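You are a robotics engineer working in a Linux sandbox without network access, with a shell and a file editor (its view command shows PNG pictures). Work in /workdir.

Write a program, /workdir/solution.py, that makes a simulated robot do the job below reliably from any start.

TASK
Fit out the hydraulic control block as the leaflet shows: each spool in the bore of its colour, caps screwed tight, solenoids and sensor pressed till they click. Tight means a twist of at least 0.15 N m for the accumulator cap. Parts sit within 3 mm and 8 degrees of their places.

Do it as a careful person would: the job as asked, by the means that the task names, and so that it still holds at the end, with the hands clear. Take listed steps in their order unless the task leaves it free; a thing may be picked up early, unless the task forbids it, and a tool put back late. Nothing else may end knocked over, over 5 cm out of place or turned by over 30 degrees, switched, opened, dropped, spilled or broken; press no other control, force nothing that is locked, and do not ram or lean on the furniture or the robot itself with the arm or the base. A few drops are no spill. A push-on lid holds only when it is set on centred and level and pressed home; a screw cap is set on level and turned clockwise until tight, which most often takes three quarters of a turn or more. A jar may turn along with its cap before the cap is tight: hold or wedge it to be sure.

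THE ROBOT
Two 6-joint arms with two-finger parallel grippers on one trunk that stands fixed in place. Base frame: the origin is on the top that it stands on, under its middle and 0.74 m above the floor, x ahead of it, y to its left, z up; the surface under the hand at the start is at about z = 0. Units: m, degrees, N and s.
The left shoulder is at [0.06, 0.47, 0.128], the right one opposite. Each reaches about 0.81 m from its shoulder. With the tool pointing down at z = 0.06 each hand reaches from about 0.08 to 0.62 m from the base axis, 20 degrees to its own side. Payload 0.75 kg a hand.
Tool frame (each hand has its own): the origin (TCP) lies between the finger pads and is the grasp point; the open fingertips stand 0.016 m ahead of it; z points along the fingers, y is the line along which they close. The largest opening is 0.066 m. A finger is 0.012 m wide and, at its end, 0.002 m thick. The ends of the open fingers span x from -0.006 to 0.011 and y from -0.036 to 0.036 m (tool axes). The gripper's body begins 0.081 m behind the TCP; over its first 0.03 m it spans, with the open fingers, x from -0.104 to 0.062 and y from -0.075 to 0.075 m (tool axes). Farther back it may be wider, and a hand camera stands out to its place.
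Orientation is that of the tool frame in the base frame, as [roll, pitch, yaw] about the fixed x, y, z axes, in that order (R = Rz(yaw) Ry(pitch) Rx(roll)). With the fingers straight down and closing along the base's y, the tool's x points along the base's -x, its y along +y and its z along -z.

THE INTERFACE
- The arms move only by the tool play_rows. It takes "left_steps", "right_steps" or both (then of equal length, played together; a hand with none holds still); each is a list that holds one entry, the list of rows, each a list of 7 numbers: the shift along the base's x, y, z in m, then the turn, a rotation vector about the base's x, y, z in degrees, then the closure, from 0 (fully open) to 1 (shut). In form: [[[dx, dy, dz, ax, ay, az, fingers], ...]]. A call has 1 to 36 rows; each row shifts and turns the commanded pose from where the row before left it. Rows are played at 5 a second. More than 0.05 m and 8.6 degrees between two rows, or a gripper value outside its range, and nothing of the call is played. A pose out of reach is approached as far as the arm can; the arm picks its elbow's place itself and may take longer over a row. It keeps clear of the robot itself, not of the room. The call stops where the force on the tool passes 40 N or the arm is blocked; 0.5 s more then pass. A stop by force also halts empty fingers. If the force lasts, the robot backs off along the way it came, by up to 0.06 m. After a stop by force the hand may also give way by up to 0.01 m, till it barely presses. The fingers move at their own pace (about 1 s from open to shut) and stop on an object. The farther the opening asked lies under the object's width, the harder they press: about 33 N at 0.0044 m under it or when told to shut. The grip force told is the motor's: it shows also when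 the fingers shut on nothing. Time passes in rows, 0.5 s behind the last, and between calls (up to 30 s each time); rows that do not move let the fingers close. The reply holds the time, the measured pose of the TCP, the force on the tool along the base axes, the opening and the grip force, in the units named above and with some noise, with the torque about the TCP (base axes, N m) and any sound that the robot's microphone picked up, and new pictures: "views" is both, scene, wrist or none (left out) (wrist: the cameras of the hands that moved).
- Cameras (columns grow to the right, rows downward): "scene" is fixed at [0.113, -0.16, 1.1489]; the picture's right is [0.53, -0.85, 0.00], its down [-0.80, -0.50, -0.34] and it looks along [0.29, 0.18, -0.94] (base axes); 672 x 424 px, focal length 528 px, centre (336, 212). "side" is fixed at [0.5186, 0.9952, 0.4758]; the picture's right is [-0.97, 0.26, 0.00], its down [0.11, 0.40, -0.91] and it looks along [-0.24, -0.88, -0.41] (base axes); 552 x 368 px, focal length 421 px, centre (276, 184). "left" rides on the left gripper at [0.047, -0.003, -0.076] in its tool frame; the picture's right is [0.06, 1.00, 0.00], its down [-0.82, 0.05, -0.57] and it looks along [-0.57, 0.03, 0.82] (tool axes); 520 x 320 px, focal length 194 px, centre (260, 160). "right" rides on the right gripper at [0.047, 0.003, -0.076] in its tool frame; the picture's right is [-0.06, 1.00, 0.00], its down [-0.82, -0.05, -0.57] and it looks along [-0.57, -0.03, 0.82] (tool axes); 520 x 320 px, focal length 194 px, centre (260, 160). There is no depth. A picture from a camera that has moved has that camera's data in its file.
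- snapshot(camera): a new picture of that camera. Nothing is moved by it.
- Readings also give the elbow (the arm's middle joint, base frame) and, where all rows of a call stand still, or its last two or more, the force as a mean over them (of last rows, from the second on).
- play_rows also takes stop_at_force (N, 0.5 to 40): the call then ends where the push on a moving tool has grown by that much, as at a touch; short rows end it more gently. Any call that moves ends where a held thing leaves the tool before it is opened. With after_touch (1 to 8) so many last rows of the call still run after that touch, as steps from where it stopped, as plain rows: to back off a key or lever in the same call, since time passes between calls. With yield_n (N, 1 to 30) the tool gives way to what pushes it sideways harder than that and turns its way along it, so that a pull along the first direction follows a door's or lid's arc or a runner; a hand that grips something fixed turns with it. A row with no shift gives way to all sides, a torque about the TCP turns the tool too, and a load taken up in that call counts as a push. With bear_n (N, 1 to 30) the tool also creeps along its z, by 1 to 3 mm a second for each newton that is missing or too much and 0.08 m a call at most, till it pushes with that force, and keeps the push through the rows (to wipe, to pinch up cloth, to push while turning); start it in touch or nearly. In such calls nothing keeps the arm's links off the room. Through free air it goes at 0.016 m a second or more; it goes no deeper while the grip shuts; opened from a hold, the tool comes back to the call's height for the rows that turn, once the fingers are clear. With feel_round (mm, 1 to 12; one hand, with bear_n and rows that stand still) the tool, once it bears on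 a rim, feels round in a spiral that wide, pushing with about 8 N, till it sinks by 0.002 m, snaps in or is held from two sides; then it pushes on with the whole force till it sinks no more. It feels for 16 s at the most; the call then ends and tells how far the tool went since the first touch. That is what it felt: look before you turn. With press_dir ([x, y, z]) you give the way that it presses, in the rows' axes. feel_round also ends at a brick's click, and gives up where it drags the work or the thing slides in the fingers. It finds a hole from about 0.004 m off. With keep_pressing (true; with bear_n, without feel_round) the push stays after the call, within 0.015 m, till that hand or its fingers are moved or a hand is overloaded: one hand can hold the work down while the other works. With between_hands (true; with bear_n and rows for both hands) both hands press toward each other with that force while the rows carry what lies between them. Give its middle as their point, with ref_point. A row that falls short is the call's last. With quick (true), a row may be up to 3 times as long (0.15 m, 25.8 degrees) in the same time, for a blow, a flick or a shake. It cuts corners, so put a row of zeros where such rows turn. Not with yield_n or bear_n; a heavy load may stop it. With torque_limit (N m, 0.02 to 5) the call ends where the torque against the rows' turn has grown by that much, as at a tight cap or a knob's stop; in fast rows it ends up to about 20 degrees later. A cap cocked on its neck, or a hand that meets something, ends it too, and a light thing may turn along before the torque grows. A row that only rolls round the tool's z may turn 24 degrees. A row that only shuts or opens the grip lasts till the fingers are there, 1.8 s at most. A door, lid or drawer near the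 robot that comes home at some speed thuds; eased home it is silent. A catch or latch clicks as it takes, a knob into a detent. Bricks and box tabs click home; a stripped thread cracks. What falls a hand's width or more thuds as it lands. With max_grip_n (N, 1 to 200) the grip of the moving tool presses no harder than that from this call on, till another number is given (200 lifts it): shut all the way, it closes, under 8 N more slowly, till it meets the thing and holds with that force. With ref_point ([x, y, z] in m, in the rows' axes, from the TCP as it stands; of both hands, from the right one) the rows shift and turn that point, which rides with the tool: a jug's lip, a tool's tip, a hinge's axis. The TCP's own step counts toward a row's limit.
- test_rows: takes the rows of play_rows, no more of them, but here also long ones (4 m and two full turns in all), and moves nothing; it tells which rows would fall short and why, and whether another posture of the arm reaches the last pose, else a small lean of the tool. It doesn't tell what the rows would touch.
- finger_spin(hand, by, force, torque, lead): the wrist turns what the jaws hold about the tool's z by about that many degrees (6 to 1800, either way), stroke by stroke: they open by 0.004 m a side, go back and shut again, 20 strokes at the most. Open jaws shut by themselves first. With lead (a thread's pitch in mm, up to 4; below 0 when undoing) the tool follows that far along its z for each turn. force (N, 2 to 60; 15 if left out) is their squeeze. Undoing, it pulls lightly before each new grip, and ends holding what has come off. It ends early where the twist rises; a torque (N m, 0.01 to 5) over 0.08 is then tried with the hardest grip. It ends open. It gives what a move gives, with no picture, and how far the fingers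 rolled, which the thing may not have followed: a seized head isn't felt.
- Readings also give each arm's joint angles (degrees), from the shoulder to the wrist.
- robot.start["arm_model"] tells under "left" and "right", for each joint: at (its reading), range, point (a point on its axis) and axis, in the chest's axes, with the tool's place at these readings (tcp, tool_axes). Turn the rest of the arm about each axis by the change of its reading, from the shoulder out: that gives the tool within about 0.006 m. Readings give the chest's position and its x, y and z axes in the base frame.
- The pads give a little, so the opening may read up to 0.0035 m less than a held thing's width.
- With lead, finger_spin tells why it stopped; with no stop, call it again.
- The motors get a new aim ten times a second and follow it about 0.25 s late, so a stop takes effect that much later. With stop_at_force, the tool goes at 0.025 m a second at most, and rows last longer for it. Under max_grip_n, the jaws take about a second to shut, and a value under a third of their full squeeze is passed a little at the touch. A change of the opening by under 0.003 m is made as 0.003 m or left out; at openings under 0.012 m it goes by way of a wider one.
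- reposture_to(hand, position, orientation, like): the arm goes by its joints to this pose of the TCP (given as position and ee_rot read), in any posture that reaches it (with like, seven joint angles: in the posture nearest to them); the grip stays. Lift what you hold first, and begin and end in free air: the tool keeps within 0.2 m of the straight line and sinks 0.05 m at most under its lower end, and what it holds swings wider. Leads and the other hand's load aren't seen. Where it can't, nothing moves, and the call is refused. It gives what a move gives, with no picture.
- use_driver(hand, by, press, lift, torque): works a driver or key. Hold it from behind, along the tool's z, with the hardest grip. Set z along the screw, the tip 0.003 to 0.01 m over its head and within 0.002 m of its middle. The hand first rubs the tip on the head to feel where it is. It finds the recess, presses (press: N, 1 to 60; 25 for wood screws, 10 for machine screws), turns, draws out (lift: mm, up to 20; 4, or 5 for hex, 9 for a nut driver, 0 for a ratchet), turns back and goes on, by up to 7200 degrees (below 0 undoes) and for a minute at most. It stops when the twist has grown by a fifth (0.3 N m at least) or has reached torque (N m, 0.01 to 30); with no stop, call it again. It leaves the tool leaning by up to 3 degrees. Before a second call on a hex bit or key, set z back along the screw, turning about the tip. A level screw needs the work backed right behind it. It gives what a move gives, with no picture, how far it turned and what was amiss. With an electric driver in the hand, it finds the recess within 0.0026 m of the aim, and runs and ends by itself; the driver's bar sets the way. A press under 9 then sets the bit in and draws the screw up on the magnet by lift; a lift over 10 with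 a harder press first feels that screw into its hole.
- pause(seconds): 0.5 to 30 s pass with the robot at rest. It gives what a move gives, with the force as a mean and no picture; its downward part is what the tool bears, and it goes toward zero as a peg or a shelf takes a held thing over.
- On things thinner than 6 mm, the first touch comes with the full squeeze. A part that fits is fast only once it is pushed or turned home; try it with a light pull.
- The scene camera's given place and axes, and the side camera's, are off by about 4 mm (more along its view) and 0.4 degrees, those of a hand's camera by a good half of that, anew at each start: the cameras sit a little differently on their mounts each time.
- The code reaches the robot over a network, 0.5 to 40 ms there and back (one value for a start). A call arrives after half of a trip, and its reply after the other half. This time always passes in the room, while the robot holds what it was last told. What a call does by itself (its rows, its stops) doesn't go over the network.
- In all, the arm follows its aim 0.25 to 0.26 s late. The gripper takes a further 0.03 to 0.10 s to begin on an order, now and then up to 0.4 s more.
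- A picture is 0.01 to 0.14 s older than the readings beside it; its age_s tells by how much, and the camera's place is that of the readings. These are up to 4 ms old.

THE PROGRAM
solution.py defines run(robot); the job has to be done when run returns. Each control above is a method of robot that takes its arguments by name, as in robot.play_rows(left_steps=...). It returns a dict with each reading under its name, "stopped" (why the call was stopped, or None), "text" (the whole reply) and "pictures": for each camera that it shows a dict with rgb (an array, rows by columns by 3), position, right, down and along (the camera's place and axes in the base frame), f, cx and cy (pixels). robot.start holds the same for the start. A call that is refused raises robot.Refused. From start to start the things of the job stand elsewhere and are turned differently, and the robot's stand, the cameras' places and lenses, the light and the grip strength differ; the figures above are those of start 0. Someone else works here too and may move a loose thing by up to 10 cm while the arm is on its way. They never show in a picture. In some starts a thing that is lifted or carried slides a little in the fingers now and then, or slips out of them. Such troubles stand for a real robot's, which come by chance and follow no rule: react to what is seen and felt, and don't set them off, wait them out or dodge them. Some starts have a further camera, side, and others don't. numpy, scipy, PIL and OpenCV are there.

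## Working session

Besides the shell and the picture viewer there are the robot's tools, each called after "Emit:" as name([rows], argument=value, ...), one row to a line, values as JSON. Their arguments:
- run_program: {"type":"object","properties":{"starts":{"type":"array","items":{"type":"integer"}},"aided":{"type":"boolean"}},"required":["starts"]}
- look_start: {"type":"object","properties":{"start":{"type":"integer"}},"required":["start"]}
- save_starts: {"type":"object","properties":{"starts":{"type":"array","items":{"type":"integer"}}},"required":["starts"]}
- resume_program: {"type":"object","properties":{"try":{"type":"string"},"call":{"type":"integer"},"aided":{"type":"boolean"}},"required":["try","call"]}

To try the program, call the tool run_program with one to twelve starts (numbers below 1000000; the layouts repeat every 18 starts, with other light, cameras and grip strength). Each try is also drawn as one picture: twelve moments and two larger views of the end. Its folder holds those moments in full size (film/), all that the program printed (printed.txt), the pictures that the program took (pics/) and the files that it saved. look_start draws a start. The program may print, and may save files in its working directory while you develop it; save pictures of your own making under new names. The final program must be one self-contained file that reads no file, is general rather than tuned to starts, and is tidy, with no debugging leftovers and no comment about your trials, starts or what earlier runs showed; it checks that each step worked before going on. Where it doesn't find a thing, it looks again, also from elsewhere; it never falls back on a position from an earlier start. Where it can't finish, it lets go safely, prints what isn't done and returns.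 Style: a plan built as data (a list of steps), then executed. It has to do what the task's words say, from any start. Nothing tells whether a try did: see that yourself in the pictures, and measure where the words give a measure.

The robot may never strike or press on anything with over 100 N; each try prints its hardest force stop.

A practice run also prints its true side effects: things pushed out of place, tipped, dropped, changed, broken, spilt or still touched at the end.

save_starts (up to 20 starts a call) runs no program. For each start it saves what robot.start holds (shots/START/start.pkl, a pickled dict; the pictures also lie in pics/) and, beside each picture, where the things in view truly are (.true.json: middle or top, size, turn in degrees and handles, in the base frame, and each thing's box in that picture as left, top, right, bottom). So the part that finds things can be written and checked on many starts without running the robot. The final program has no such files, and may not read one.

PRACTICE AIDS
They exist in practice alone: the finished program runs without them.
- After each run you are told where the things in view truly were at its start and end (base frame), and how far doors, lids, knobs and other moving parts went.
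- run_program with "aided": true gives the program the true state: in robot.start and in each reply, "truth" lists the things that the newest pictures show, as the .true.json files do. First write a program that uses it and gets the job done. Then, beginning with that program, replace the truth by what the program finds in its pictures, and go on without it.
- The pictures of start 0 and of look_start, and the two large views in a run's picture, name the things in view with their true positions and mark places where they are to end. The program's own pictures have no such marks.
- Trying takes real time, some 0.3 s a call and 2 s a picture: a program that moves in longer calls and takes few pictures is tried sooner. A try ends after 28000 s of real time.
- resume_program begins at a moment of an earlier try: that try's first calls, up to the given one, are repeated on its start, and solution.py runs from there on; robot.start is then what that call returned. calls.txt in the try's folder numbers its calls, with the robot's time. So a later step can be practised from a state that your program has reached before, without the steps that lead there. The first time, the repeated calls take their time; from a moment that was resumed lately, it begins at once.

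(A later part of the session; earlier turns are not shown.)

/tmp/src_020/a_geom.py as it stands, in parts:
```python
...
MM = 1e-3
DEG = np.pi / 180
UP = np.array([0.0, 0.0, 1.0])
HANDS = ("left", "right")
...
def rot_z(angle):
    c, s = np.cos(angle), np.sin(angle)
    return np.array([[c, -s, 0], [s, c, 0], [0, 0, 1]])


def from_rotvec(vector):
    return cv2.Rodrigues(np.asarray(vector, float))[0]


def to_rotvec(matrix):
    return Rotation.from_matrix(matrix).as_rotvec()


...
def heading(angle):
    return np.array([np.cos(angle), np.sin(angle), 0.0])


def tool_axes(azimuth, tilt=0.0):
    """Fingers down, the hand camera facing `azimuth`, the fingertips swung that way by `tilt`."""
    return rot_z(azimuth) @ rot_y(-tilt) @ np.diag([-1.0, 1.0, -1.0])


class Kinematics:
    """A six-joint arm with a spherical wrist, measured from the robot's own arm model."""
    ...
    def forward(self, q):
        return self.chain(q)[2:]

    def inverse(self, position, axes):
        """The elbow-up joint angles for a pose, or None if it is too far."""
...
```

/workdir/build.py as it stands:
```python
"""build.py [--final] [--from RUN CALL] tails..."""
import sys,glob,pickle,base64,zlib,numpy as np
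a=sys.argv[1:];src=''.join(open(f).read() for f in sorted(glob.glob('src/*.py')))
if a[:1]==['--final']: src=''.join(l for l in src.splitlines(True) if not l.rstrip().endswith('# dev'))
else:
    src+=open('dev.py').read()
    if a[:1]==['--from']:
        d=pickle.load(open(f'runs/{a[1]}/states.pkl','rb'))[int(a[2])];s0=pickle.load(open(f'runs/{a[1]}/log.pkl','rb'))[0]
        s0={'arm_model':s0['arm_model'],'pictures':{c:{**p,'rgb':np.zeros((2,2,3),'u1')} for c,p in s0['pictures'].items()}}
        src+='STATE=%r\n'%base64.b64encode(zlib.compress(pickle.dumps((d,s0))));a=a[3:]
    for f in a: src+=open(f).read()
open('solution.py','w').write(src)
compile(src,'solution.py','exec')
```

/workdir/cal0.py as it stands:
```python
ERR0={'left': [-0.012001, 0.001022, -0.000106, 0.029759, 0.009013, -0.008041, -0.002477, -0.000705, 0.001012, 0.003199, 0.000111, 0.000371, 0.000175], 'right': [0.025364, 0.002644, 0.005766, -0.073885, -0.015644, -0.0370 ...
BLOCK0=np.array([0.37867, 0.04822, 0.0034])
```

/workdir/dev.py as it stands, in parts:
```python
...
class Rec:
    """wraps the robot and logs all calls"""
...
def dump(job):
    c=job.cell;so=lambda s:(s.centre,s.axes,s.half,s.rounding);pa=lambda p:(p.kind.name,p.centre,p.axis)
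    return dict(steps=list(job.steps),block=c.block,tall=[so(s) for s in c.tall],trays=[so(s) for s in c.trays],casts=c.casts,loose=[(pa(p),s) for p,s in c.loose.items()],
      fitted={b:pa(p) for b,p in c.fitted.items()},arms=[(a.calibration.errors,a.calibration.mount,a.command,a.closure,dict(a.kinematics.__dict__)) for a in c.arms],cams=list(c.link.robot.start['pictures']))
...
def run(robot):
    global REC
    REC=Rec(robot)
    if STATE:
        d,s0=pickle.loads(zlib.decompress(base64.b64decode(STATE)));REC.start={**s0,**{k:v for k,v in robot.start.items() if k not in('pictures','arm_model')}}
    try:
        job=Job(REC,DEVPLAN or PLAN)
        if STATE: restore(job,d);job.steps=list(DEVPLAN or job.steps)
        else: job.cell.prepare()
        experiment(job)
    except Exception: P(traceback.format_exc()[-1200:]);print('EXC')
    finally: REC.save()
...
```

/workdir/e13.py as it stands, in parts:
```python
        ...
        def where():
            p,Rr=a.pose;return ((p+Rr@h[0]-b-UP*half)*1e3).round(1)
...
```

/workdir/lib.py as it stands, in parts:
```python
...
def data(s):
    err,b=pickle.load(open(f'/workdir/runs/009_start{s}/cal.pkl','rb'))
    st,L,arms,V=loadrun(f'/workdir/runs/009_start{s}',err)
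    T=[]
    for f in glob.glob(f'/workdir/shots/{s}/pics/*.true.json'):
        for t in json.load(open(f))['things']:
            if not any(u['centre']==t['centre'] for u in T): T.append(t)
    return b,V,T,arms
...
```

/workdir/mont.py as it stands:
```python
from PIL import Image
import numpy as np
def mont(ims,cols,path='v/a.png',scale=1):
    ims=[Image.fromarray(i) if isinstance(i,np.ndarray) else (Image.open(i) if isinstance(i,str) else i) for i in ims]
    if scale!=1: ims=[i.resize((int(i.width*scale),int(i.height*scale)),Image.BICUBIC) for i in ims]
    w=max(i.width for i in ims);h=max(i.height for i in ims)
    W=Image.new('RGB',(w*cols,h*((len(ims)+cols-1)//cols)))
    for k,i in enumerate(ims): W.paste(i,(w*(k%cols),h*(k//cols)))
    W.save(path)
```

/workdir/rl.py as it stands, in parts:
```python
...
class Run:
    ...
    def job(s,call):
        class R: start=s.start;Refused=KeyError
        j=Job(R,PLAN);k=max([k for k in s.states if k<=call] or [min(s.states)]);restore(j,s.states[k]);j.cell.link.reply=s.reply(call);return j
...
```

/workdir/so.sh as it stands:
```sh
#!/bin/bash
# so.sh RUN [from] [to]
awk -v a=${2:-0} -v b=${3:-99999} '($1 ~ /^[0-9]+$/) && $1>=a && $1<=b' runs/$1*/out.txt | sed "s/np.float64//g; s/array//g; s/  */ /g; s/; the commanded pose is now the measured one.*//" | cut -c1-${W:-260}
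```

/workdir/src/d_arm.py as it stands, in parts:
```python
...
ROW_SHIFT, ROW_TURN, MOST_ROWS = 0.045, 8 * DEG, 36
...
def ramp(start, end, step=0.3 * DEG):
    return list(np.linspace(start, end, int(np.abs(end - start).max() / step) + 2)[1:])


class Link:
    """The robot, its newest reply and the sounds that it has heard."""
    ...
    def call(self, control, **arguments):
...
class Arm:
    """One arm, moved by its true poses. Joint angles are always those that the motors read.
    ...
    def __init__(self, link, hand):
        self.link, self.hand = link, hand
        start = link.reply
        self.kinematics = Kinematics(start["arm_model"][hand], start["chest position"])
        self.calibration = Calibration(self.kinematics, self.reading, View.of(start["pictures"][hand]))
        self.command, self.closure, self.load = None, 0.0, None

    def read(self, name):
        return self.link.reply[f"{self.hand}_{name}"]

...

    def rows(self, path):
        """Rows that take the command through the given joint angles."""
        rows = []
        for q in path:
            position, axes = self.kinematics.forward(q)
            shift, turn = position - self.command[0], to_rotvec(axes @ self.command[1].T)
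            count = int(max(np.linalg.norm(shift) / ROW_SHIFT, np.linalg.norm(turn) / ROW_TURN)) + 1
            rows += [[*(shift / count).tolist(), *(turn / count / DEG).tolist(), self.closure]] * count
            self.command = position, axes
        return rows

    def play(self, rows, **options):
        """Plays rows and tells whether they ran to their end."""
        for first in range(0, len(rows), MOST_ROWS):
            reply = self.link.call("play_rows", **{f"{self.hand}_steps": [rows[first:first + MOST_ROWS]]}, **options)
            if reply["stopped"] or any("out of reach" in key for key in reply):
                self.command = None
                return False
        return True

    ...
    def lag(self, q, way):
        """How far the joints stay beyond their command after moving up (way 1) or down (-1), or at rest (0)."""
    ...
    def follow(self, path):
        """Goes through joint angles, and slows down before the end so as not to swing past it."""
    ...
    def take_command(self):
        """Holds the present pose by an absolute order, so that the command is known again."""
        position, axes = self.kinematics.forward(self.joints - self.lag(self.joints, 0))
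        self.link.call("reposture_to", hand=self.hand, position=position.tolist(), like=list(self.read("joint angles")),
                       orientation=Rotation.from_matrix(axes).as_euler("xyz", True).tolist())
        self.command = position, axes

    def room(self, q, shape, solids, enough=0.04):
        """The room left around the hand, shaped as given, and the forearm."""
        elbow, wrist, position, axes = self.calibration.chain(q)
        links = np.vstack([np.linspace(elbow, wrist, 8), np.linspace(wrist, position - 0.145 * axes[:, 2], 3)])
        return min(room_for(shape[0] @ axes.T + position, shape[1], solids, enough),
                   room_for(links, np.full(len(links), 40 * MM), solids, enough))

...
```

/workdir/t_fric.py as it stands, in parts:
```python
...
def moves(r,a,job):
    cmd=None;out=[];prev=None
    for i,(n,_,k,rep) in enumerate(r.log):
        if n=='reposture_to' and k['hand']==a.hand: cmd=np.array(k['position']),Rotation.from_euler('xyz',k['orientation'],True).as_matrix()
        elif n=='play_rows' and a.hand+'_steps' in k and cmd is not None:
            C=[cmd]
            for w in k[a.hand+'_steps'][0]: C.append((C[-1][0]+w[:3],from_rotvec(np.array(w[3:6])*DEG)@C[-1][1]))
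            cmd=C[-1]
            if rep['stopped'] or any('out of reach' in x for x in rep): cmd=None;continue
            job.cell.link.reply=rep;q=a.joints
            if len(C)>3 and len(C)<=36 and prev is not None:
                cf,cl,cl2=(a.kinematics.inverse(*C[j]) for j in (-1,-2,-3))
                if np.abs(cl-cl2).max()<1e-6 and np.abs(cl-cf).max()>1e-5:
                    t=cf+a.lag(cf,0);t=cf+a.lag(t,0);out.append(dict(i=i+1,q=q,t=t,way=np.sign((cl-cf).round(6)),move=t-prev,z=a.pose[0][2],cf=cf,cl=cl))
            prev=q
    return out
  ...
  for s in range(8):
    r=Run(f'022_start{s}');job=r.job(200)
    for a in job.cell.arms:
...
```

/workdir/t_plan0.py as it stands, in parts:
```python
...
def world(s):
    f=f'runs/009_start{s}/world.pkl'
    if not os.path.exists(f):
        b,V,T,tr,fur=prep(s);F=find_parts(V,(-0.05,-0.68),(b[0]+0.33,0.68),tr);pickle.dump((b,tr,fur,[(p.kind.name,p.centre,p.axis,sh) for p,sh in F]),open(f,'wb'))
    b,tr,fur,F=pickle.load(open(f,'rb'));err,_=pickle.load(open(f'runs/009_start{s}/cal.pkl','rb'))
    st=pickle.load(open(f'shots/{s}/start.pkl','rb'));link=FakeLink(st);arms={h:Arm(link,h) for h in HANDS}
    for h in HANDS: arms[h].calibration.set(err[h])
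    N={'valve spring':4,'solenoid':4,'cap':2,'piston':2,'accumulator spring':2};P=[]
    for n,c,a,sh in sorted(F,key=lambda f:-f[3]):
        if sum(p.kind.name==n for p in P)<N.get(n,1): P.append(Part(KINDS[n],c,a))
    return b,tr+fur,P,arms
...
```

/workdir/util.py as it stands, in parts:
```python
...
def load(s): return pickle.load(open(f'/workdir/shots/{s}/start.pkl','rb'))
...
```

View /workdir/v/a.png

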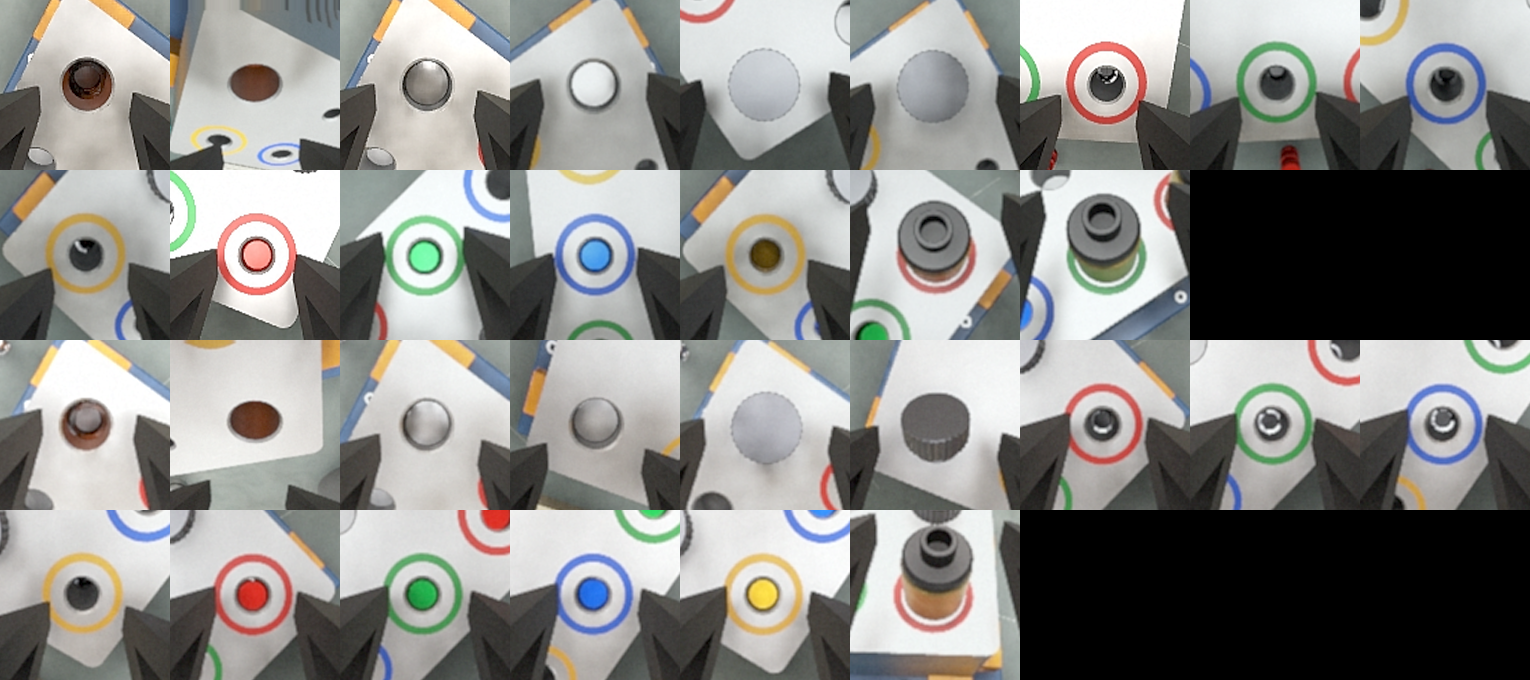

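```bash
cd /workdir && cat > t2.py <<'E'
exec(open('rl.py').read())
for s in range(8):
    r=Run(f'022_start{s}');n=0
    for i,(nm,_,k,rep) in enumerate(r.log):
        K=[a for a in rep if 'out of reach' in a]
        if K and n<2:
            n+=1;h=K[0].split()[0];j=r.job(i+1);a=j.cell.arms[HANDS.index(h)];p,R=a.reading
            print(s,i+1,K[0][:12],str(rep[K[0]])[:200],'| q',(a.joints/DEG).round(),'r %.3f z %.3f'%(np.hypot(*(p-a.kinematics.shoulder)[:2]),p[2]),len(k[h+'_steps'][0]))
print(r.start['arm_model']['left']['range'])
import json
R=[]
for s in range(18):
    seen={}
    for f in glob.glob(f'/workdir/shots/{s}/pics/*.true.json'):
        for t in json.load(open(f))['things']: seen[tuple(t['centre'])]=t
    st=pickle.load(open(f'shots/{s}/start.pkl','rb'));sh=[Kinematics(st['arm_model'][h],st['chest position']).shoulder for h in HANDS]
    for t in seen.values(): R.append((round(min(np.hypot(*(t['centre']-x)[:2]) for x in sh),3),s,t['name'][-9:],t['centre'][:2]))
R.sort();print(R[:8]);print(R[-8:]);print(sorted((round(np.hypot(*x[3]),3),x[1],x[2]) for x in R)[:6])
E
python3 t2.py
```

```text
2 274 left hand ou row 4 (row 4: joint 5 at its end (1 is at the shoulder); short by 0.008 m and 0.0 degrees) | q [ 60.  55.  16.   2. 123.  11.] r 0.516 z 0.153 4
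2 718 left hand ou row 1 (row 1: the arm is stretched; short by 0.004 m and 1.0 degrees) | q [  65.   61.   15.  -12.   91. -146.] r 0.627 z 0.101 8Traceback (most recent call last):
  File "/workdir/t2.py", line 8, in <module>
    print(s,i+1,K[0][:12],str(rep[K[0]])[:200],'| q',(a.joints/DEG).round(),'r %.3f z %.3f'%(np.hypot(*(p-a.kinematics.shoulder)[:2]),p[2]),len(k[h+'_steps'][0]))
                                                      ~~~~~~~~^~~~
TypeError: unsupported operand type(s) for /: 'NoneType' and 'float'
```

```bash
cd /workdir && sed -i "s|'\| q',(a.joints/DEG).round(),|'\| q',a.read('joint angles'),|" t2.py && python3 t2.py; W=250 ./so.sh 022_start2 655 729 | tail -12;  W=250 ./so.sh 022_start4 1150 1197 | tail -8
```

```text
2 274 left hand ou row 4 (row 4: joint 5 at its end (1 is at the shoulder); short by 0.008 m and 0.0 degrees) | q [60.2, 55.0, 0.0, 16.6, 1.8, 122.5, 11.2] r 0.516 z 0.153 4
2 718 left hand ou row 1 (row 1: the arm is stretched; short by 0.004 m and 1.0 degrees) | q [65.0, 61.2, 0.0, 15.1, -11.6, 91.1, -146.2] r 0.627 z 0.101 8
4 1188 left hand ou row 9 (row 9: the arm is stretched; short by 0.008 m and 1.0 degrees) | q [64.3, 63.0, 0.0, 11.9, -9.5, 95.3, -128.1] r 0.618 z 0.095 9
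4 1189 left hand ou row 2 (row 2: the arm is stretched; short by 0.008 m and 0.0 degrees) | q [64.2, 60.3, 0.0, 14.8, -9.4, 94.8, -128.0] r 0.615 z 0.108 4
5 632 left hand ou row 21 (row 21: the arm would meet the robot's body; short by 0.007 m and 1.0 degrees) | q [61.1, -22.7, 0.0, 142.1, 2.1, 82.1, 0.3] r 0.128 z 0.095 27
5 636 left hand ou row 1 (row 1: the arm would meet the robot's body; short by 0.009 m and 0.0 degrees) | q [61.6, -24.2, 0.0, 142.0, 1.9, 83.6, -0.1] r 0.124 z 0.100 7
[[-175.0, 175.0], [-104.0, 70.0], [0.0, 0.0], [2.0, 178.0], [-175.0, 175.0], [-105.0, 126.0], [-175.0, 175.0]]
[(np.float64(0.122), 5, 'red spool', [0.113, 0.36]), (np.float64(0.132), 10, 've spring', [0.121, 0.587]), (np.float64(0.134), 13, 'lue spool', [0.184, 0.42]), (np.float64(0.138), 9, 've spring', [0.107, 0.34]), (np.float64(0.163), 10, 'lue spool', [0.177, 0.583]), (np.float64(0.166), 13, 'old spool', [0.223, 0.439]), (np.float64(0.168), 4, 've spring', [0.223, 0.429]), (np.float64(0.168), 7, 've spring', [0.1, 0.307])]
[(np.float64(0.64), 16, 'old spool', [0.502, -0.007]), (np.float64(0.64), 17, 'lue spool', [0.555, 0.065]), (np.float64(0.642), 3, ' solenoid', [0.497, 0.0]), (np.float64(0.643), 8, 'old spool', [0.532, 0.033]), (np.float64(0.644), 8, 've spring', [0.529, -0.028]), (np.float64(0.647), 16, 'red spool', [0.538, -0.034]), (np.float64(0.675), 17, 've spring', [0.549, -0.005]), (np.float64(0.69), 6, 'or piston', [0.573, 0.009])]
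[(np.float64(0.081), 7, ' strainer'), (np.float64(0.083), 12, 've spring'), (np.float64(0.11), 14, 'or piston'), (np.float64(0.11), 16, 've spring'), (np.float64(0.114), 10, ' solenoid'), (np.float64(0.116), 15, 've spring')]
 706 down 7.4 [ 6.4 -4.44 -1.2 ]
 707 down 7.4 [ 8.08 -6.63 -1.17]
 710 held [ 0.54 0. 16.12] -20.8 -> [-0.91 -0.62 14.77] -19.9 fit 36 true [ 2.97 -1.1 15.34] tilt 1 (mine 1)
 716 down 6.6 [ 3.93 -4.65 -0.17]
 717 down 6.6 [ 6.18 -6.73 2.6 ]
 718 ! play_rows {'left hand out of reach, approached as far as the arm can': 'row 1 (row 1: the arm is stretched; short by 0.004 m and 1.0 degrees)'}
 718 TROUBLE the left arm was stopped: None
 719 ! play_rows {'left hand out of reach, approached as far as the arm can': 'row 2 (row 2: the arm is stretched; short by 0.008 m and 0.0 degrees)'}
 723 held [-0.91 -0.62 14.77] -19.9 -> [ 2.8 0.16 15.95] -19.6 fit 55 true [ 1.57 0.06 14.93] tilt 0 (mine 0)
 725 held [ 2.8 0.16 15.95] -19.6 -> [ 3.05 -0. 15.4 ] -19.6 fit 55 true [ 2.1 -0.15 15.13] tilt 0 (mine 0)
 729 == ('put in', 'valve spring', 'blue') t1695 real2564
 729 plan ('right', ([200., -40., 10.]), -10.0, (0.3), None)
1192 ! play_rows {'stops so far': '1, the hardest at 40 N'}
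1193 held [4.85 1.11 8.93] -22.0 -> [5.47 0.88 8.8 ] -22.0 fit 62 true [ 8.91 1.28 15.15] tilt 2 (mine 0)
1194 ! play_rows {'stops so far': '1, the hardest at 40 N'}
1195 ! play_rows {'stops so far': '1, the hardest at 40 N'}
1196 ! play_rows {'stops so far': '1, the hardest at 40 N'}
1197 ! play_rows {'stops so far': '1, the hardest at 40 N'}
1197 == ('put in', 'blue spool', 'blue') t2710 real4001
1197 plan ('right', ([460., 0., 17.]), -20.0, (0.7), None)
```

```bash
cd /workdir && python3 - <<'E'
p='src/d_arm.py';s=open(p).read()
old=s[s.index('    def rows(self, path):'):s.index('    def play(self')]
new='''    def rows(self, path):
        """Rows that take the command through the given joint angles. They are rounded as the robot would round them."""
        rows = []
        for position, axes in map(self.kinematics.forward, path):
            shift, turn = position - self.command[0], to_rotvec(axes @ self.command[1].T)
            count = int(max(np.linalg.norm(shift) / ROW_SHIFT, np.linalg.norm(turn) / ROW_TURN)) + 1
            shift, turn = np.round(shift / count, 4), np.round(turn / count / DEG, 2)
            rows += [[*shift.tolist(), *turn.tolist(), self.closure]] * count
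            self.command = self.command[0] + count * shift, from_rotvec(count * turn * DEG) @ self.command[1]
        return rows

'''
s=s.replace(old,new)
old=s[s.index('        position, axes = self.kinematics.forward(self.joints - self.lag(self.joints, 0))'):s.index('    def room(self')]
new='''        position, axes = self.kinematics.forward(self.joints - self.lag(self.joints, 0))
        position, angles = position.round(4), Rotation.from_matrix(axes).as_euler("xyz", True).round(1)
        self.link.call("reposture_to", hand=self.hand, position=position.tolist(), orientation=angles.tolist(),
                       like=list(self.read("joint angles")))
        self.command = position, Rotation.from_euler("xyz", angles, True).as_matrix()

'''
s=s.replace(old,new)
open(p,'w').write(s)
E
cat > x3.py <<'E'
def run(robot):
    global REC
    REC=Rec(robot);link=Link(REC);a=Arm(link,'left');out=[]
    sh=a.kinematics.shoulder*[1,1,0]
    def pose(w,r,z,tilt,roll):
        R=tool_axes(w*DEG,tilt*DEG)@rot_z(roll*DEG);return sh+r*heading(w*DEG)+UP*z,R
    a.follow(ramp(a.joints,a.kinematics.inverse(*pose(-30,.28,.2,0,0)),4*DEG))
    c0=a.command
    def test(key,poses):
        a.command=c0;rows=[]
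        for p,R in poses:
            rows.append([*(p-a.command[0]).tolist(),*(to_rotvec(R@a.command[1].T)/DEG).tolist(),0.5]);a.command=(p,R)
        try: r=robot.test_rows(left_steps=[rows]);out.append((key,{k:v for k,v in r.items() if k!='pictures'}))
        except robot.Refused as e: out.append((key,str(e)))
    for w in (-60,0,60):
      for z in (0.02,0.05,0.1,0.15):
        for tilt in (10,0,-10,-20,-30,-45):
            for roll in ((0,45,90,135,160) if w==-60 else (0,)):
                test((w,z,tilt,roll),[pose(w,.25,z,tilt,roll/2)]+[pose(w,r,z,tilt,roll) for r in np.arange(.22,.069,-.005)])
    # near the trunk
    for z in (0.02,0.06,0.12):
        for tilt in (0,20,40):
            for roll in (0,90,160):
                for ang in (0,45,90):
                    def ps(r):
                        p=r*heading(ang*DEG)+UP*z;w=np.arctan2(*(p-sh)[1::-1]);return p,tool_axes(w,tilt*DEG)@rot_z(roll*DEG)
                    test(('trunk',z,tilt,roll,ang),[(ps(.2)[0],c0[1])]+[ps(r) for r in np.arange(.18,.039,-.005)])
    pickle.dump((out,a.kinematics.__dict__),open('map.pkl','wb'));print(out[0],out[-1])
E
python3 build.py x3.py
```

```text
(no output)
```

Emit:
run_program(starts=[0])

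```text
start 0: the program ran to its end; ended at 11 s after 251 calls; force stops 0; side effects: none; picture: runs/023_start0/film.png
truly, at the start (base frame, m): valve spring middle [0.432, 0.517, 0.01], turned 69.0 degrees; red spool middle [0.507, 0.418, 0.017], turned -40.0 degrees; valve spring middle [0.618, 0.271, 0.01], turned -29.0 degrees; green spool middle [0.274, 0.301, 0.017], turned 58.0 degrees; valve spring middle [0.192, 0.188, 0.01], turned -171.0 degrees; blue spool middle [0.356, 0.541, 0.017], turned 148.0 degrees; valve spring middle [0.271, 0.145, 0.01], turned 42.0 degrees; gold spool middle [0.252, 0.025, 0.017], turned -82.0 degrees; accumulator spring middle [0.303, 0.184, 0.011], turned 165.0 degrees; accumulator piston middle [0.14, 0.287, 0.008], turned 96.0 degrees; accumulator spring middle [0.549, 0.456, 0.011], turned 24.0 degrees; accumulator piston middle [0.253, 0.512, 0.008], turned -50.0 degrees; oil strainer middle [0.469, -0.399, 0.018], turned 177.0 degrees; shift solenoid middle [0.186, 0.069, 0.014], turned 36.0 degrees; shift solenoid middle [0.148, -0.062, 0.014], turned 132.0 degrees; shift solenoid middle [0.48, -0.139, 0.014], turned -106.0 degrees
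truly, at the end (base frame, m): valve spring middle [0.432, 0.517, 0.01], turned 69.0 degrees; red spool middle [0.507, 0.418, 0.017], turned -40.0 degrees; valve spring middle [0.618, 0.271, 0.01], turned -29.0 degrees; green spool middle [0.274, 0.301, 0.017], turned 58.0 degrees; valve spring middle [0.192, 0.188, 0.01], turned -171.0 degrees; blue spool middle [0.356, 0.541, 0.017], turned 148.0 degrees; valve spring middle [0.271, 0.145, 0.01], turned 42.0 degrees; gold spool middle [0.252, 0.025, 0.017], turned -82.0 degrees; accumulator spring middle [0.303, 0.184, 0.011], turned 165.0 degrees; accumulator piston middle [0.14, 0.287, 0.008], turned 96.0 degrees; accumulator spring middle [0.549, 0.456, 0.011], turned 24.0 degrees; accumulator piston middle [0.253, 0.512, 0.008], turned -50.0 degrees; oil strainer middle [0.469, -0.399, 0.018], turned 177.0 degrees; shift solenoid middle [0.186, 0.069, 0.014], turned 36.0 degrees; shift solenoid middle [0.148, -0.062, 0.014], turned 132.0 degrees; shift solenoid middle [0.48, -0.139, 0.014], turned -106.0 degrees
((-60, 0.02, 10, 0), {'stopped': None, 'text': "left hand would fall short: row 11, 12, 13, 14, 15, 16, 17, 18, 19, 20, 21, 22, 23, 24, 25, 26, 27, 28, 29, 30, 31, 32 (row 11: the arm would meet the robot's body; short by 0.003 m and 0.0 degrees; no clear posture reaches the last pose from here)", 'left hand would fall short': "row 11, 12, 13, 14, 15, 16, 17, 18, 19, 20, 21, 22, 23, 24, 25, 26, 27, 28, 29, 30, 31, 32 (row 11: the arm would meet the robot's body; short by 0.003 m and 0.0 degrees; no clear posture reaches the last pose from here)"}) (('trunk', 0.12, 40, 160, 90), {'stopped': None, 'text': "left hand would fall short: row 1, 2, 3, 4, 5, 6, 7, 8, 9, 10, 11, 12, 13, 14, 15, 16, 17, 18, 19, 20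, 21, 22, 23, 24, 25, 26, 27, 28, 29, 30 (row 1: the arm would meet the robot's body; short by 0.13 m and 0.0 degrees; no clear posture reaches the last pose from here)", 'left hand would fall short': "row 1, 2, 3, 4, 5, 6, 7, 8, 9, 10, 11, 12, 13, 14, 15, 16, 17, 18, 19, 20, 21, 22, 23, 24, 25, 26, 27, 28, 29, 30 (row 1: the arm would meet the robot's body; short by 0.13 m and 0.0 degrees; no clear posture reaches the last pose from here)"})
```

```bash
cd /workdir && cat > t2.py <<'E'
import pickle,re,numpy as np
out,k=pickle.load(open('runs/023_start0/map.pkl','rb'))
tab={}
for key,r in out:
    t=r if isinstance(r,str) else r.get('left hand would fall short')
    if t is None: v='   ok'
    elif isinstance(r,str): v=' refu'
    else:
        n=int(re.search(r'row (\d+)',t).group(1));r0=180 if key[0]=='trunk' else 220
        v='%4d'%(r0-5*(n-2))+('b' if 'body' in t else 'j' if 'joint' in t else '?')
    tab[key]=v
print('base: first refused radius; rows z,tilt; cols roll 0,45,90,135,160 | w0, w60')
for z in (0.02,0.05,0.1,0.15):
    for tilt in (10,0,-10,-20,-30,-45): print('%.2f %3d'%(z,tilt),*[tab[-60,z,tilt,ro] for ro in (0,45,90,135,160)],'|',tab[0,z,tilt,0],tab[60,z,tilt,0])
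print('trunk: cols (roll,ang)')
for z in (0.02,0.06,0.12):
    for tilt in (0,20,40): print('%.2f %3d'%(z,tilt),*[tab['trunk',z,tilt,ro,a] for ro in (0,90,160) for a in (0,45,90)])
E
python3 t2.py
```

```text
base: first refused radius; rows z,tilt; cols roll 0,45,90,135,160 | w0, w60
0.02  10  175b  170b  195b  180b  180b |  170b  175b
0.02   0  135b  155b  170b  170b  150b |  135b  135b
0.02 -10  125b  145b  160b  160b  140b |  125b  125b
0.02 -20  115b  135b  150b  145b  130b |  115b  115b
0.02 -30  115b  130b  145b  135b  125b |  115b  115b
0.02 -45  110b  130b  145b  135b  120b |  110b  110b
0.05  10  130b  160b  175b  170b  150b |  135b  135b
0.05   0  125b  145b  165b  160b  140b |  125b  125b
0.05 -10  120b  135b  155b  150b  135b |  120b  120b
0.05 -20  120b  130b  150b  145b  130b |  120b  120b
0.05 -30  125b  130b  145b  140b  125b |  125b  125b
0.05 -45  125b  130b  145b  135b  130b |  125b  125b
0.10  10  110b  125b  140b  130b  120b |  115b  115b
0.10   0  115b  125b  140b  130b  120b |  115b  115b
0.10 -10  110b  120b  115b   90b  110b |  115b  120b
0.10 -20  110b   95b  100b   90b   90b |  115b  115b
0.10 -30  110b  100b   95b   90b   90b |  115b  115b
0.10 -45  100b  105b   95b   85b   95b |  115b  115b
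0.15  10    ok    ok    ok    ok    ok |    ok    ok
0.15   0    ok    ok    ok    ok    ok |    ok    ok
0.15 -10    ok    ok    ok    ok    ok |    ok    ok
0.15 -20    ok    ok    ok    ok    ok |    ok    ok
0.15 -30    ok    ok    ok    ok    ok |    ok    ok
0.15 -45    ok    ok    ok    ok    ok |    ok    ok
trunk: cols (roll,ang)
0.02   0  165b  180b  185b  165b  180b  185b  180j  180b  185b
0.02  20  165b  180b  185b  180b  180b  185b  180j  180j  185b
0.02  40  165b  180b  185b  180b  180b  185b  165b  180b  185b
0.06   0  165b  180b  185b  165b  180b  185b  180j  180b  185b
0.06  20  165b  180b  185b  180b  180b  185b  180j  180j  185b
0.06  40  165b  180b  185b  180b  180b  185b  180j  180b  185b
0.12   0  165b  180b  185b  165b  180b  185b  180j  180b  185b
0.12  20  165b  180b  185b  180b  180b  185b  180j  180j  185b
0.12  40  165b  180b  185b  180b  180b  185b  180j  180j  185b
```

```bash
cd /workdir && cat > t2.py <<'E'
exec(open('lib.py').read())
import re
out,k=pickle.load(open('runs/023_start0/map.pkl','rb'))
D=[]
for key,r in out:
    if key[0]!=-60: continue
    t=r.get('left hand would fall short');n=int(re.search(r'row (\d+)',t).group(1)) if t else None
    D.append((key[1],key[2],key[3],(222.5-5*(n-2)) if t else 65))
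rs=np.arange(60,230,1.)*MM
def limit(x,z,tilt,roll):
    R=tool_axes(0,tilt*DEG)@rot_z(roll*DEG)
    pts=np.array([[0,0,x[0]],[x[1],x[2],x[3]],[x[1],-x[2],x[3]]])*MM;rad=np.array([x[4],x[5],x[5]])*MM
    p=(pts@R.T)[None]+np.c_[rs,0*rs,0*rs+z][:,None]
    d=(np.hypot(np.hypot(p[...,0],p[...,1]),np.maximum(p[...,2]-x[6]*MM,0))-rad).min(1)
    i=np.flatnonzero(d<0)
    if not len(i): return 65
    i=i[-1]
    return max(65,(rs[i]+(MM*-d[i]/(d[i+1]-d[i]) if i+1<len(rs) else 0))/MM)
def res(x):
    e=np.array([limit(x,*d[:3])-d[3] for d in D]);return np.where(e<0,3*e,e*np.array([1 if d[0]<0.09 else 0.3 for d in D]))
best=min((least_squares(res,x0,diff_step=0.02,loss='soft_l1',f_scale=4) for x0 in ([-10,5,50,-60,125,125,50],[1,10,70,-80,120,100,80],[-20,-5,40,-40,130,130,60])),key=lambda r:r.cost)
print(best.x,best.cost)
for x in (best.x,):
  for z in (0.02,0.05,0.1,0.15):
    for tilt in (10,0,-10,-20,-30,-45): print(z,tilt,[round(limit(x,*d[:3])-d[3]) for d in D if d[:2]==(z,tilt)],end='  ')
    print()
E
python3 t2.py
```

```text
[ -2.07  -4.39  32.05 -37.38 131.94 148.77  37.95] 2165.594379525941
0.02 10 [-31, -1, -11, -4, -16]  0.02 0 [2, 7, 7, -1, 7]  0.02 -10 [6, 10, 9, 2, 10]  0.02 -20 [14, 13, 11, 9, 13]  0.02 -30 [13, 10, 7, 11, 11]  0.02 -45 [18, 0, -6, -1, 8]  
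0.05 10 [6, 3, 3, 0, 7]  0.05 0 [5, 10, 5, 2, 10]  0.05 -10 [8, 12, 6, 4, 7]  0.05 -20 [8, 9, 2, 0, 5]  0.05 -30 [3, 2, -3, -3, 3]  0.05 -45 [2, -3, -16, -8, -3]  
0.1 10 [3, 9, 11, 13, 9]  0.1 0 [-2, 0, 0, 2, -1]  0.1 -10 [2, -5, 13, 32, 2]  0.1 -20 [2, 17, 17, 22, 22]  0.1 -30 [2, 12, 17, 22, 22]  0.1 -45 [12, 7, 17, 27, 17]  
0.15 10 [2, 2, 13, 2, 2]  0.15 0 [1, 1, 1, 1, 1]  0.15 -10 [1, 1, 1, 1, 1]  0.15 -20 [1, 1, 1, 1, 1]  0.15 -30 [1, 1, 1, 1, 1]  0.15 -45 [1, 1, 1, 1, 1]  
```

```bash
cd /workdir && for a in "2 380 441" "5 382 436" "4 391 516" "6 647 703"; do set -- $a; echo "-- $1"; ./so.sh 022_start$1 $2 $3 | cut -c1-100 | sed 's/play_rows {.stopped.: .stopped in//' | awk '{printf "%s |", $0} END {print ""}' | cut -c1-1900; done
```

```text
-- 2
 380 height ((0.0085), np.float32(35.366417)) | 380 == ('screw tight', 'cap', 'left accumulator') t851 real1335 | 383 stroke [-0.94 -1. -2.5 ] 0.0287 | 389 rolled to 150 [ 0.55 -1.91 -3.58] 0.0287 | 394 stroke [-0.94 -0.99 -4.81] 0.0287 | 400 rolled to 150 [ 0.26 -1.58 -4.8 ] 0.0287 | 405 stroke [-1.53 -1.26 -4.92] 0.0287 | 406 twist 0.13 lag 0.6 | 407 twist 0.10 lag 0.7 | 411 rolled to 150 [ 0.18 -1.42 -4.64] 0.0287 | 416 stroke [ 0.46 -0.37 -4.61] 0.0289 | 421 !  row 16 (right hand): the torque grew by the amount asked | 421 rolled to -67 [ 0.29 -1.1 -4.42] 0.0289 | 426 stroke [ 1.24 -0.03 0.29] 0.0287 | 431 !  row 20 (right hand): the torque grew by the amount asked | 431 rolled to -46 [ 0.55 -1.43 -0.08] 0.0287 | 436 stroke [1.94 0.57 1.17] 0.0289 | 437 twist 0.27 lag 1.1 | 441 truth [('accumulator spring', [1.3, 0.1, -35.0], 0), ('accumulator piston', [0.3, 1.1, -16.0],  | 441 == ('put in', 'cap', 'right accumulator') t1022 real1596 | 441 plan None |
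-- 5
 382 height ((0.0085), np.float32(31.891415)) | 382 == ('screw tight', 'cap', 'right accumulator') t862 real1398 | 386 stroke [ 1.13 0.04 -0.7 ] 0.029 | 389 twist 0.08 lag 0.2 | 392 rolled to 150 [ 0.24 0.56 -2.08] 0.029 | 397 stroke [ 0.32 -0.24 -1.63] 0.0286 | 403 rolled to 150 [ 1.13 -0.04 -2.86] 0.0286 | 408 stroke [ 0.55 0.77 -2.36] 0.0286 | 414 rolled to 150 [ 0.04 0.48 -3.38] 0.0286 | 419 stroke [ 0.62 -0.06 0.3 ] 0.0288 | 424 !  row 36 (left hand): the torque grew by the amount asked | 424 rolled to 34 [ 0.52 -0.06 -0.51] 0.0286 | 429 stroke [ 0.64 0.67 -4.04] 0.0288 | 430 twist 0.23 lag 1.1 | 431 twist 0.25 lag 1.0 | 432 twist 0.28 lag 1.3 | 436 truth [('accumulator spring', [-0.3, 4.4, -35.0], 0), ('accumulator piston', [-0.3, 3.4, -16.0] | 436 == ('put in', 'valve spring', 'red') t1022 real1611 | 436 plan ('left', ([154., 71., 10.]), -10.0, (0.4), None) |
-- 4
 391 height ((0.004), np.float32(36.43604)) | 391 == ('screw tight', 'cap', 'left accumulator') t845 real1354 | 397 stroke [1.23 0.75 0.43] 0.029 | 403 rolled to 150 [2.96 1.67 8.75] 0.029 | 408 stroke [2.76 1.11 5.66] 0.0288 | 414 rolled to 150 [ 2.37 5.11 15.33] 0.0288 | 419 stroke [3.55 1.71 5.06] 0.0285 | 425 rolled to 150 [ 4.93 5.23 10.27] 0.0285 | 430 stroke [3.42 2.83 1.44] 0.0285 | 436 rolled to 150 [6.23 5.16 7.46] 0.0285 | 441 stroke [3.42 3.81 3.46] 0.03 | 447 rolled to 150 [6.03 5.76 7.48] 0.03 | 452 stroke [ 3.49 2.38 -4.17] 0.0288 | 457 !  row 16 (right hand): the force on the tool passed its limit | 457 rolled to -65 [ 4.31 -2.69 -1.94] 0.0288 | 458 ! play_rows {'stops so far': '1, the hardest at 40 N'} | 459 ! reposture_to {'stops so far': '1, the hardest at 40 N'} | 460 ! play_rows {'stops so far': '1, the hardest at 40 N'} | 461 ! play_rows {'stops so far': '1, the hardest at 40 N'}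 | 462 ! play_rows {'stops so far': '1, the hardest at 40 N'} | 462 stroke [0.74 0.15 1.45] 0.0288 | 463 ! play_rows {'stops so far': '1, the hardest at 40 N'} | 464 ! play_rows {'stops so far': '1, the hardest at 40 N'} | 464 twist 0.08 lag 0.4 | 465 ! play_rows {'stops so far': '1, the hardest at 40 N'} | 466 ! play_rows {'stops so far': '1, the hardest at 40 N'} | 467 ! play_rows {'stops so far': '1, the hardest at 40 N'} | 468 ! play_rows {'stops so far': '1, the hardest at 40 N'} | 468 rolled to 150 [0.84 0.07 0.67] 0.0288 | 469 ! play_rows {'stops so far': '1, the hardest at 40 N'} | 470 ! play_rows {'stops so far': '1, the hardest at 40 N'} | 471 ! play_rows {'stops so far': '1, the hardest at 40 N'} | 472 ! play_rows {'stops so far': '1, the hardest at 40 N'} | 473 ! play_rows {'stops so far': '1, the hardest at 40 N'} | 473 stroke [ 1.33 0.67 -1.36] 0.0288 | 474 ! play_rows {'stops so far': '1, the hardest at 40 N'} | 475 ! play_rows {'stops so far': '1, the hard
-- 6
 647 height ((0.006500000000000001), np.float32(36.12147)) | 647 == ('screw tight', 'cap', 'right accumulator') t1399 real2114 | 650 stroke [-1.24 -0.35 -2.21] 0.0286 | 656 rolled to 150 [ 0.09 -1.21 -2.79] 0.0286 | 661 stroke [-0.92 -0.3 -0.56] 0.0289 | 667 rolled to 150 [ 0.23 -0.91 -1.46] 0.0289 | 672 stroke [-0.19 -0.33 -1.24] 0.0286 | 678 rolled to 150 [-0.06 -0.52 -1.79] 0.0286 | 683 stroke [ 0. -0.3 2.72] 0.0289 | 689 !  row 15 (right hand): the torque grew by the amount asked | 689 rolled to 104 [-0.13 0.44 1.94] 0.0286 | 695 stroke [-0.7 -0.59 -0.8 ] 0.0286 | 696 twist 0.10 lag 0.4 | 697 twist 0.18 lag 0.7 | 698 twist 0.20 lag 0.9 | 699 twist 0.29 lag 1.0 | 703 truth [('accumulator spring', [-0.3, 3.6, -35.0], 0), ('accumulator piston', [1.7, 2.6, -16.0], | 703 == ('put in', 'valve spring',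 'red') t1563 real2372 | 703 plan ('left', ([228., -29., 10.]), -10.0, (0.7), None) |
```

```bash
cd /workdir && cat > t2.py <<'E'
exec(open('rl.py').read())
for s in range(8):
    r=Run(f'022_start{s}');T={h:[] for h in HANDS};k0=min(r.states)
    for i,(nm,_,k,rep) in enumerate(r.log[:k0+120]):
        for h in HANDS:
            if h+'_steps' in k:
                R=Rotation.from_euler('xyz',rep[h+'_ee_rot'],True).as_matrix();T[h].append(np.array(rep[h+'_ft_torque'])@R[:,2])
    print(s,*[np.percentile(T[h],[0,5,25,50,75,95,100]).round(3) for h in HANDS],max(rep['left_grasp_force'] for _,_,_,rep in r.log if 'left_grasp_force' in rep))
E
python3 t2.py
```

```text
0 [-0.06 -0.04 -0.01 -0.    0.02  0.04  0.05] [-0.04 -0.04 -0.01  0.    0.01  0.04  0.04] 33.9
1 [-0.07 -0.05 -0.02 -0.01  0.01  0.04  0.07] [-0.04 -0.03 -0.01  0.01  0.02  0.03  0.05] 23.8
2 [-0.08 -0.04 -0.02 -0.    0.01  0.04  0.08] [-0.06 -0.04 -0.02 -0.    0.01  0.05  0.06] 27.9
3 [-0.04 -0.03 -0.01  0.    0.02  0.04  0.06] [-0.07 -0.05 -0.02 -0.    0.01  0.03  0.04] 32.9
4 [-0.07 -0.05 -0.02 -0.    0.01  0.04  0.06] [-0.06 -0.04 -0.01  0.    0.01  0.03  0.06] 28.9
5 [-0.06 -0.03 -0.01  0.    0.02  0.04  0.06] [-0.05 -0.05 -0.02 -0.01  0.    0.03  0.06] 29.9
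6 [-0.08 -0.05 -0.02 -0.01  0.01  0.04  0.06] [-0.04 -0.03 -0.01  0.    0.01  0.03  0.05] 28.1
7 [-0.07 -0.04 -0.02  0.    0.01  0.04  0.06] [-0.06 -0.05 -0.02 -0.    0.01  0.03  0.04] 34.1
```

```bash
cd /workdir && W=200 ./so.sh 022_start1 184 345 | grep -v "plan\|found" | cut -c1-170 | head -70
```

```text
 184 truth [('accumulator spring', [-6.1, -0.4, -35.0], 0)]
 184 == ('put in', 'piston', 'left accumulator') t374 real731
 195 grip: polish [-0.19 -0.21 -0.69] miss [ 1.77 -1.58 -0.04] gap 0.0218
 198 held [ 4.13 -0. 16.92] -11.9 -> [ 4.43 -0.77 17.27] -11.6 fit 44 true [ 9.17 -5.85 15.82] tilt 2 (mine 1)
 204 down 6.3 [ 2.82 -2.32 -1.08]
 205 down 6.3 [ 3.23 -2.7 -0.97]
 206 down 6.3 [ 3.99 -3.31 -0.86]
 209 held [ 4.43 -0.77 17.27] -11.6 -> [ 4.18 -0.89 18.04] -10.7 fit 41 true [ 8.67 -5.62 15.89] tilt 1 (mine 1)
 215 down 7.0 [ 3.12 -0.15 -2.17]
 216 down 7.0 [ 4.18 0.05 -2.06]
 217 down 7.0 [ 4.76 -0.15 -2.15]
 220 held [ 4.18 -0.89 18.04] -10.7 -> [ 4.33 0.04 17.88] -11.0 fit 47 true [ 8.57 -5.96 16.11] tilt 1 (mine 0)
 226 down 6.9 [ 3.57 -2.47 -1.26]
 227 down 6.9 [ 4.82 -3.28 0.45]
 228 down 6.9 [ 5.82 -4.05 -1.65]
 231 held [ 4.33 0.04 17.88] -11.0 -> [ 4.33 0.32 17.88] -11.0 fit 40 true [ 8.68 -6.19 16.07] tilt 0 (mine 0)
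 237 down 6.9 [ 0.52 1.32 -5.03]
 238 down 6.9 [ 1.4 0.52 -5.85]
 243 truth [('accumulator spring', [-7.1, 0.6, -35.0], 0), ('accumulator piston', [-6.1, -0.4, -16.0], 0)]
 243 == ('put in', 'piston', 'right accumulator') t501 real893
 267 grip: polish [-0.06 0.77 -1.43] miss [ 2.59 -1.57 1.86] gap 0.0218
 270 held [ 5.6 -0. 18.71] 7.7 -> [ 6.03 -0.16 19.32] 7.1 fit 39 true [ 5.34 -6.93 17.72] tilt 1 (mine 0)
 283 grip: polish [-0.16 0.15 -1.56] miss [ 0.98 -0.53 -0.65] gap 0.0218
 286 held [ 2.53 0. 16.03] -10.2 -> [ 2.4 0.12 15.51] -13.2 fit 50 true [ 6.9 4.93 15.42] tilt 0 (mine 3)
 292 down 4.8 [ 1.06 0.61 -1.81]
 293 down 4.8 [ 1.18 0.5 -2.01]
 294 down 4.8 [ 1.39 0.03 -6.42]
 299 truth [('accumulator spring', [-6.1, -0.4, -35.0], 0), ('accumulator piston', [-6.1, -0.4, -16.0], 0)]
 299 == ('put in', 'cap', 'left accumulator') t645 real1099
 311 grip: polish [ 0.01 -0.23 -0.41] miss [ 1.97 -1.49 0.64] gap 0.0289
 315 held [-0.44 0. 15.31] -20.3 -> [-0.88 0. 16.21] -20.0 fit 32 
 321 down 2.0 [ 4.06 -1.35 1.61]
 322 down 2.0 [ 5.02 -2.1 0.3 ]
 323 down 2.0 [ 6.58 -2.65 0.41]
 326 truth [('accumulator spring', [-7.1, 0.6, -35.0], 0), ('accumulator piston', [-6.1, -0.4, -16.0], 0)]
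 327 height ((0.004), np.float32(52.64761))
 327 == ('screw tight', 'cap', 'left accumulator') t719 real1188
 330 stroke [ 1.02 -1.23 1.29] 0.0306
 336 rolled to 150 [ 5.32 -1.65 6.36] 0.0306
 341 stroke [ 5.9 -3.36 10.51] 0.0152
 341 TROUBLE the cap isn't on its bore
 344 == ('screw tight', 'cap', 'left accumulator') t771 real1239
```

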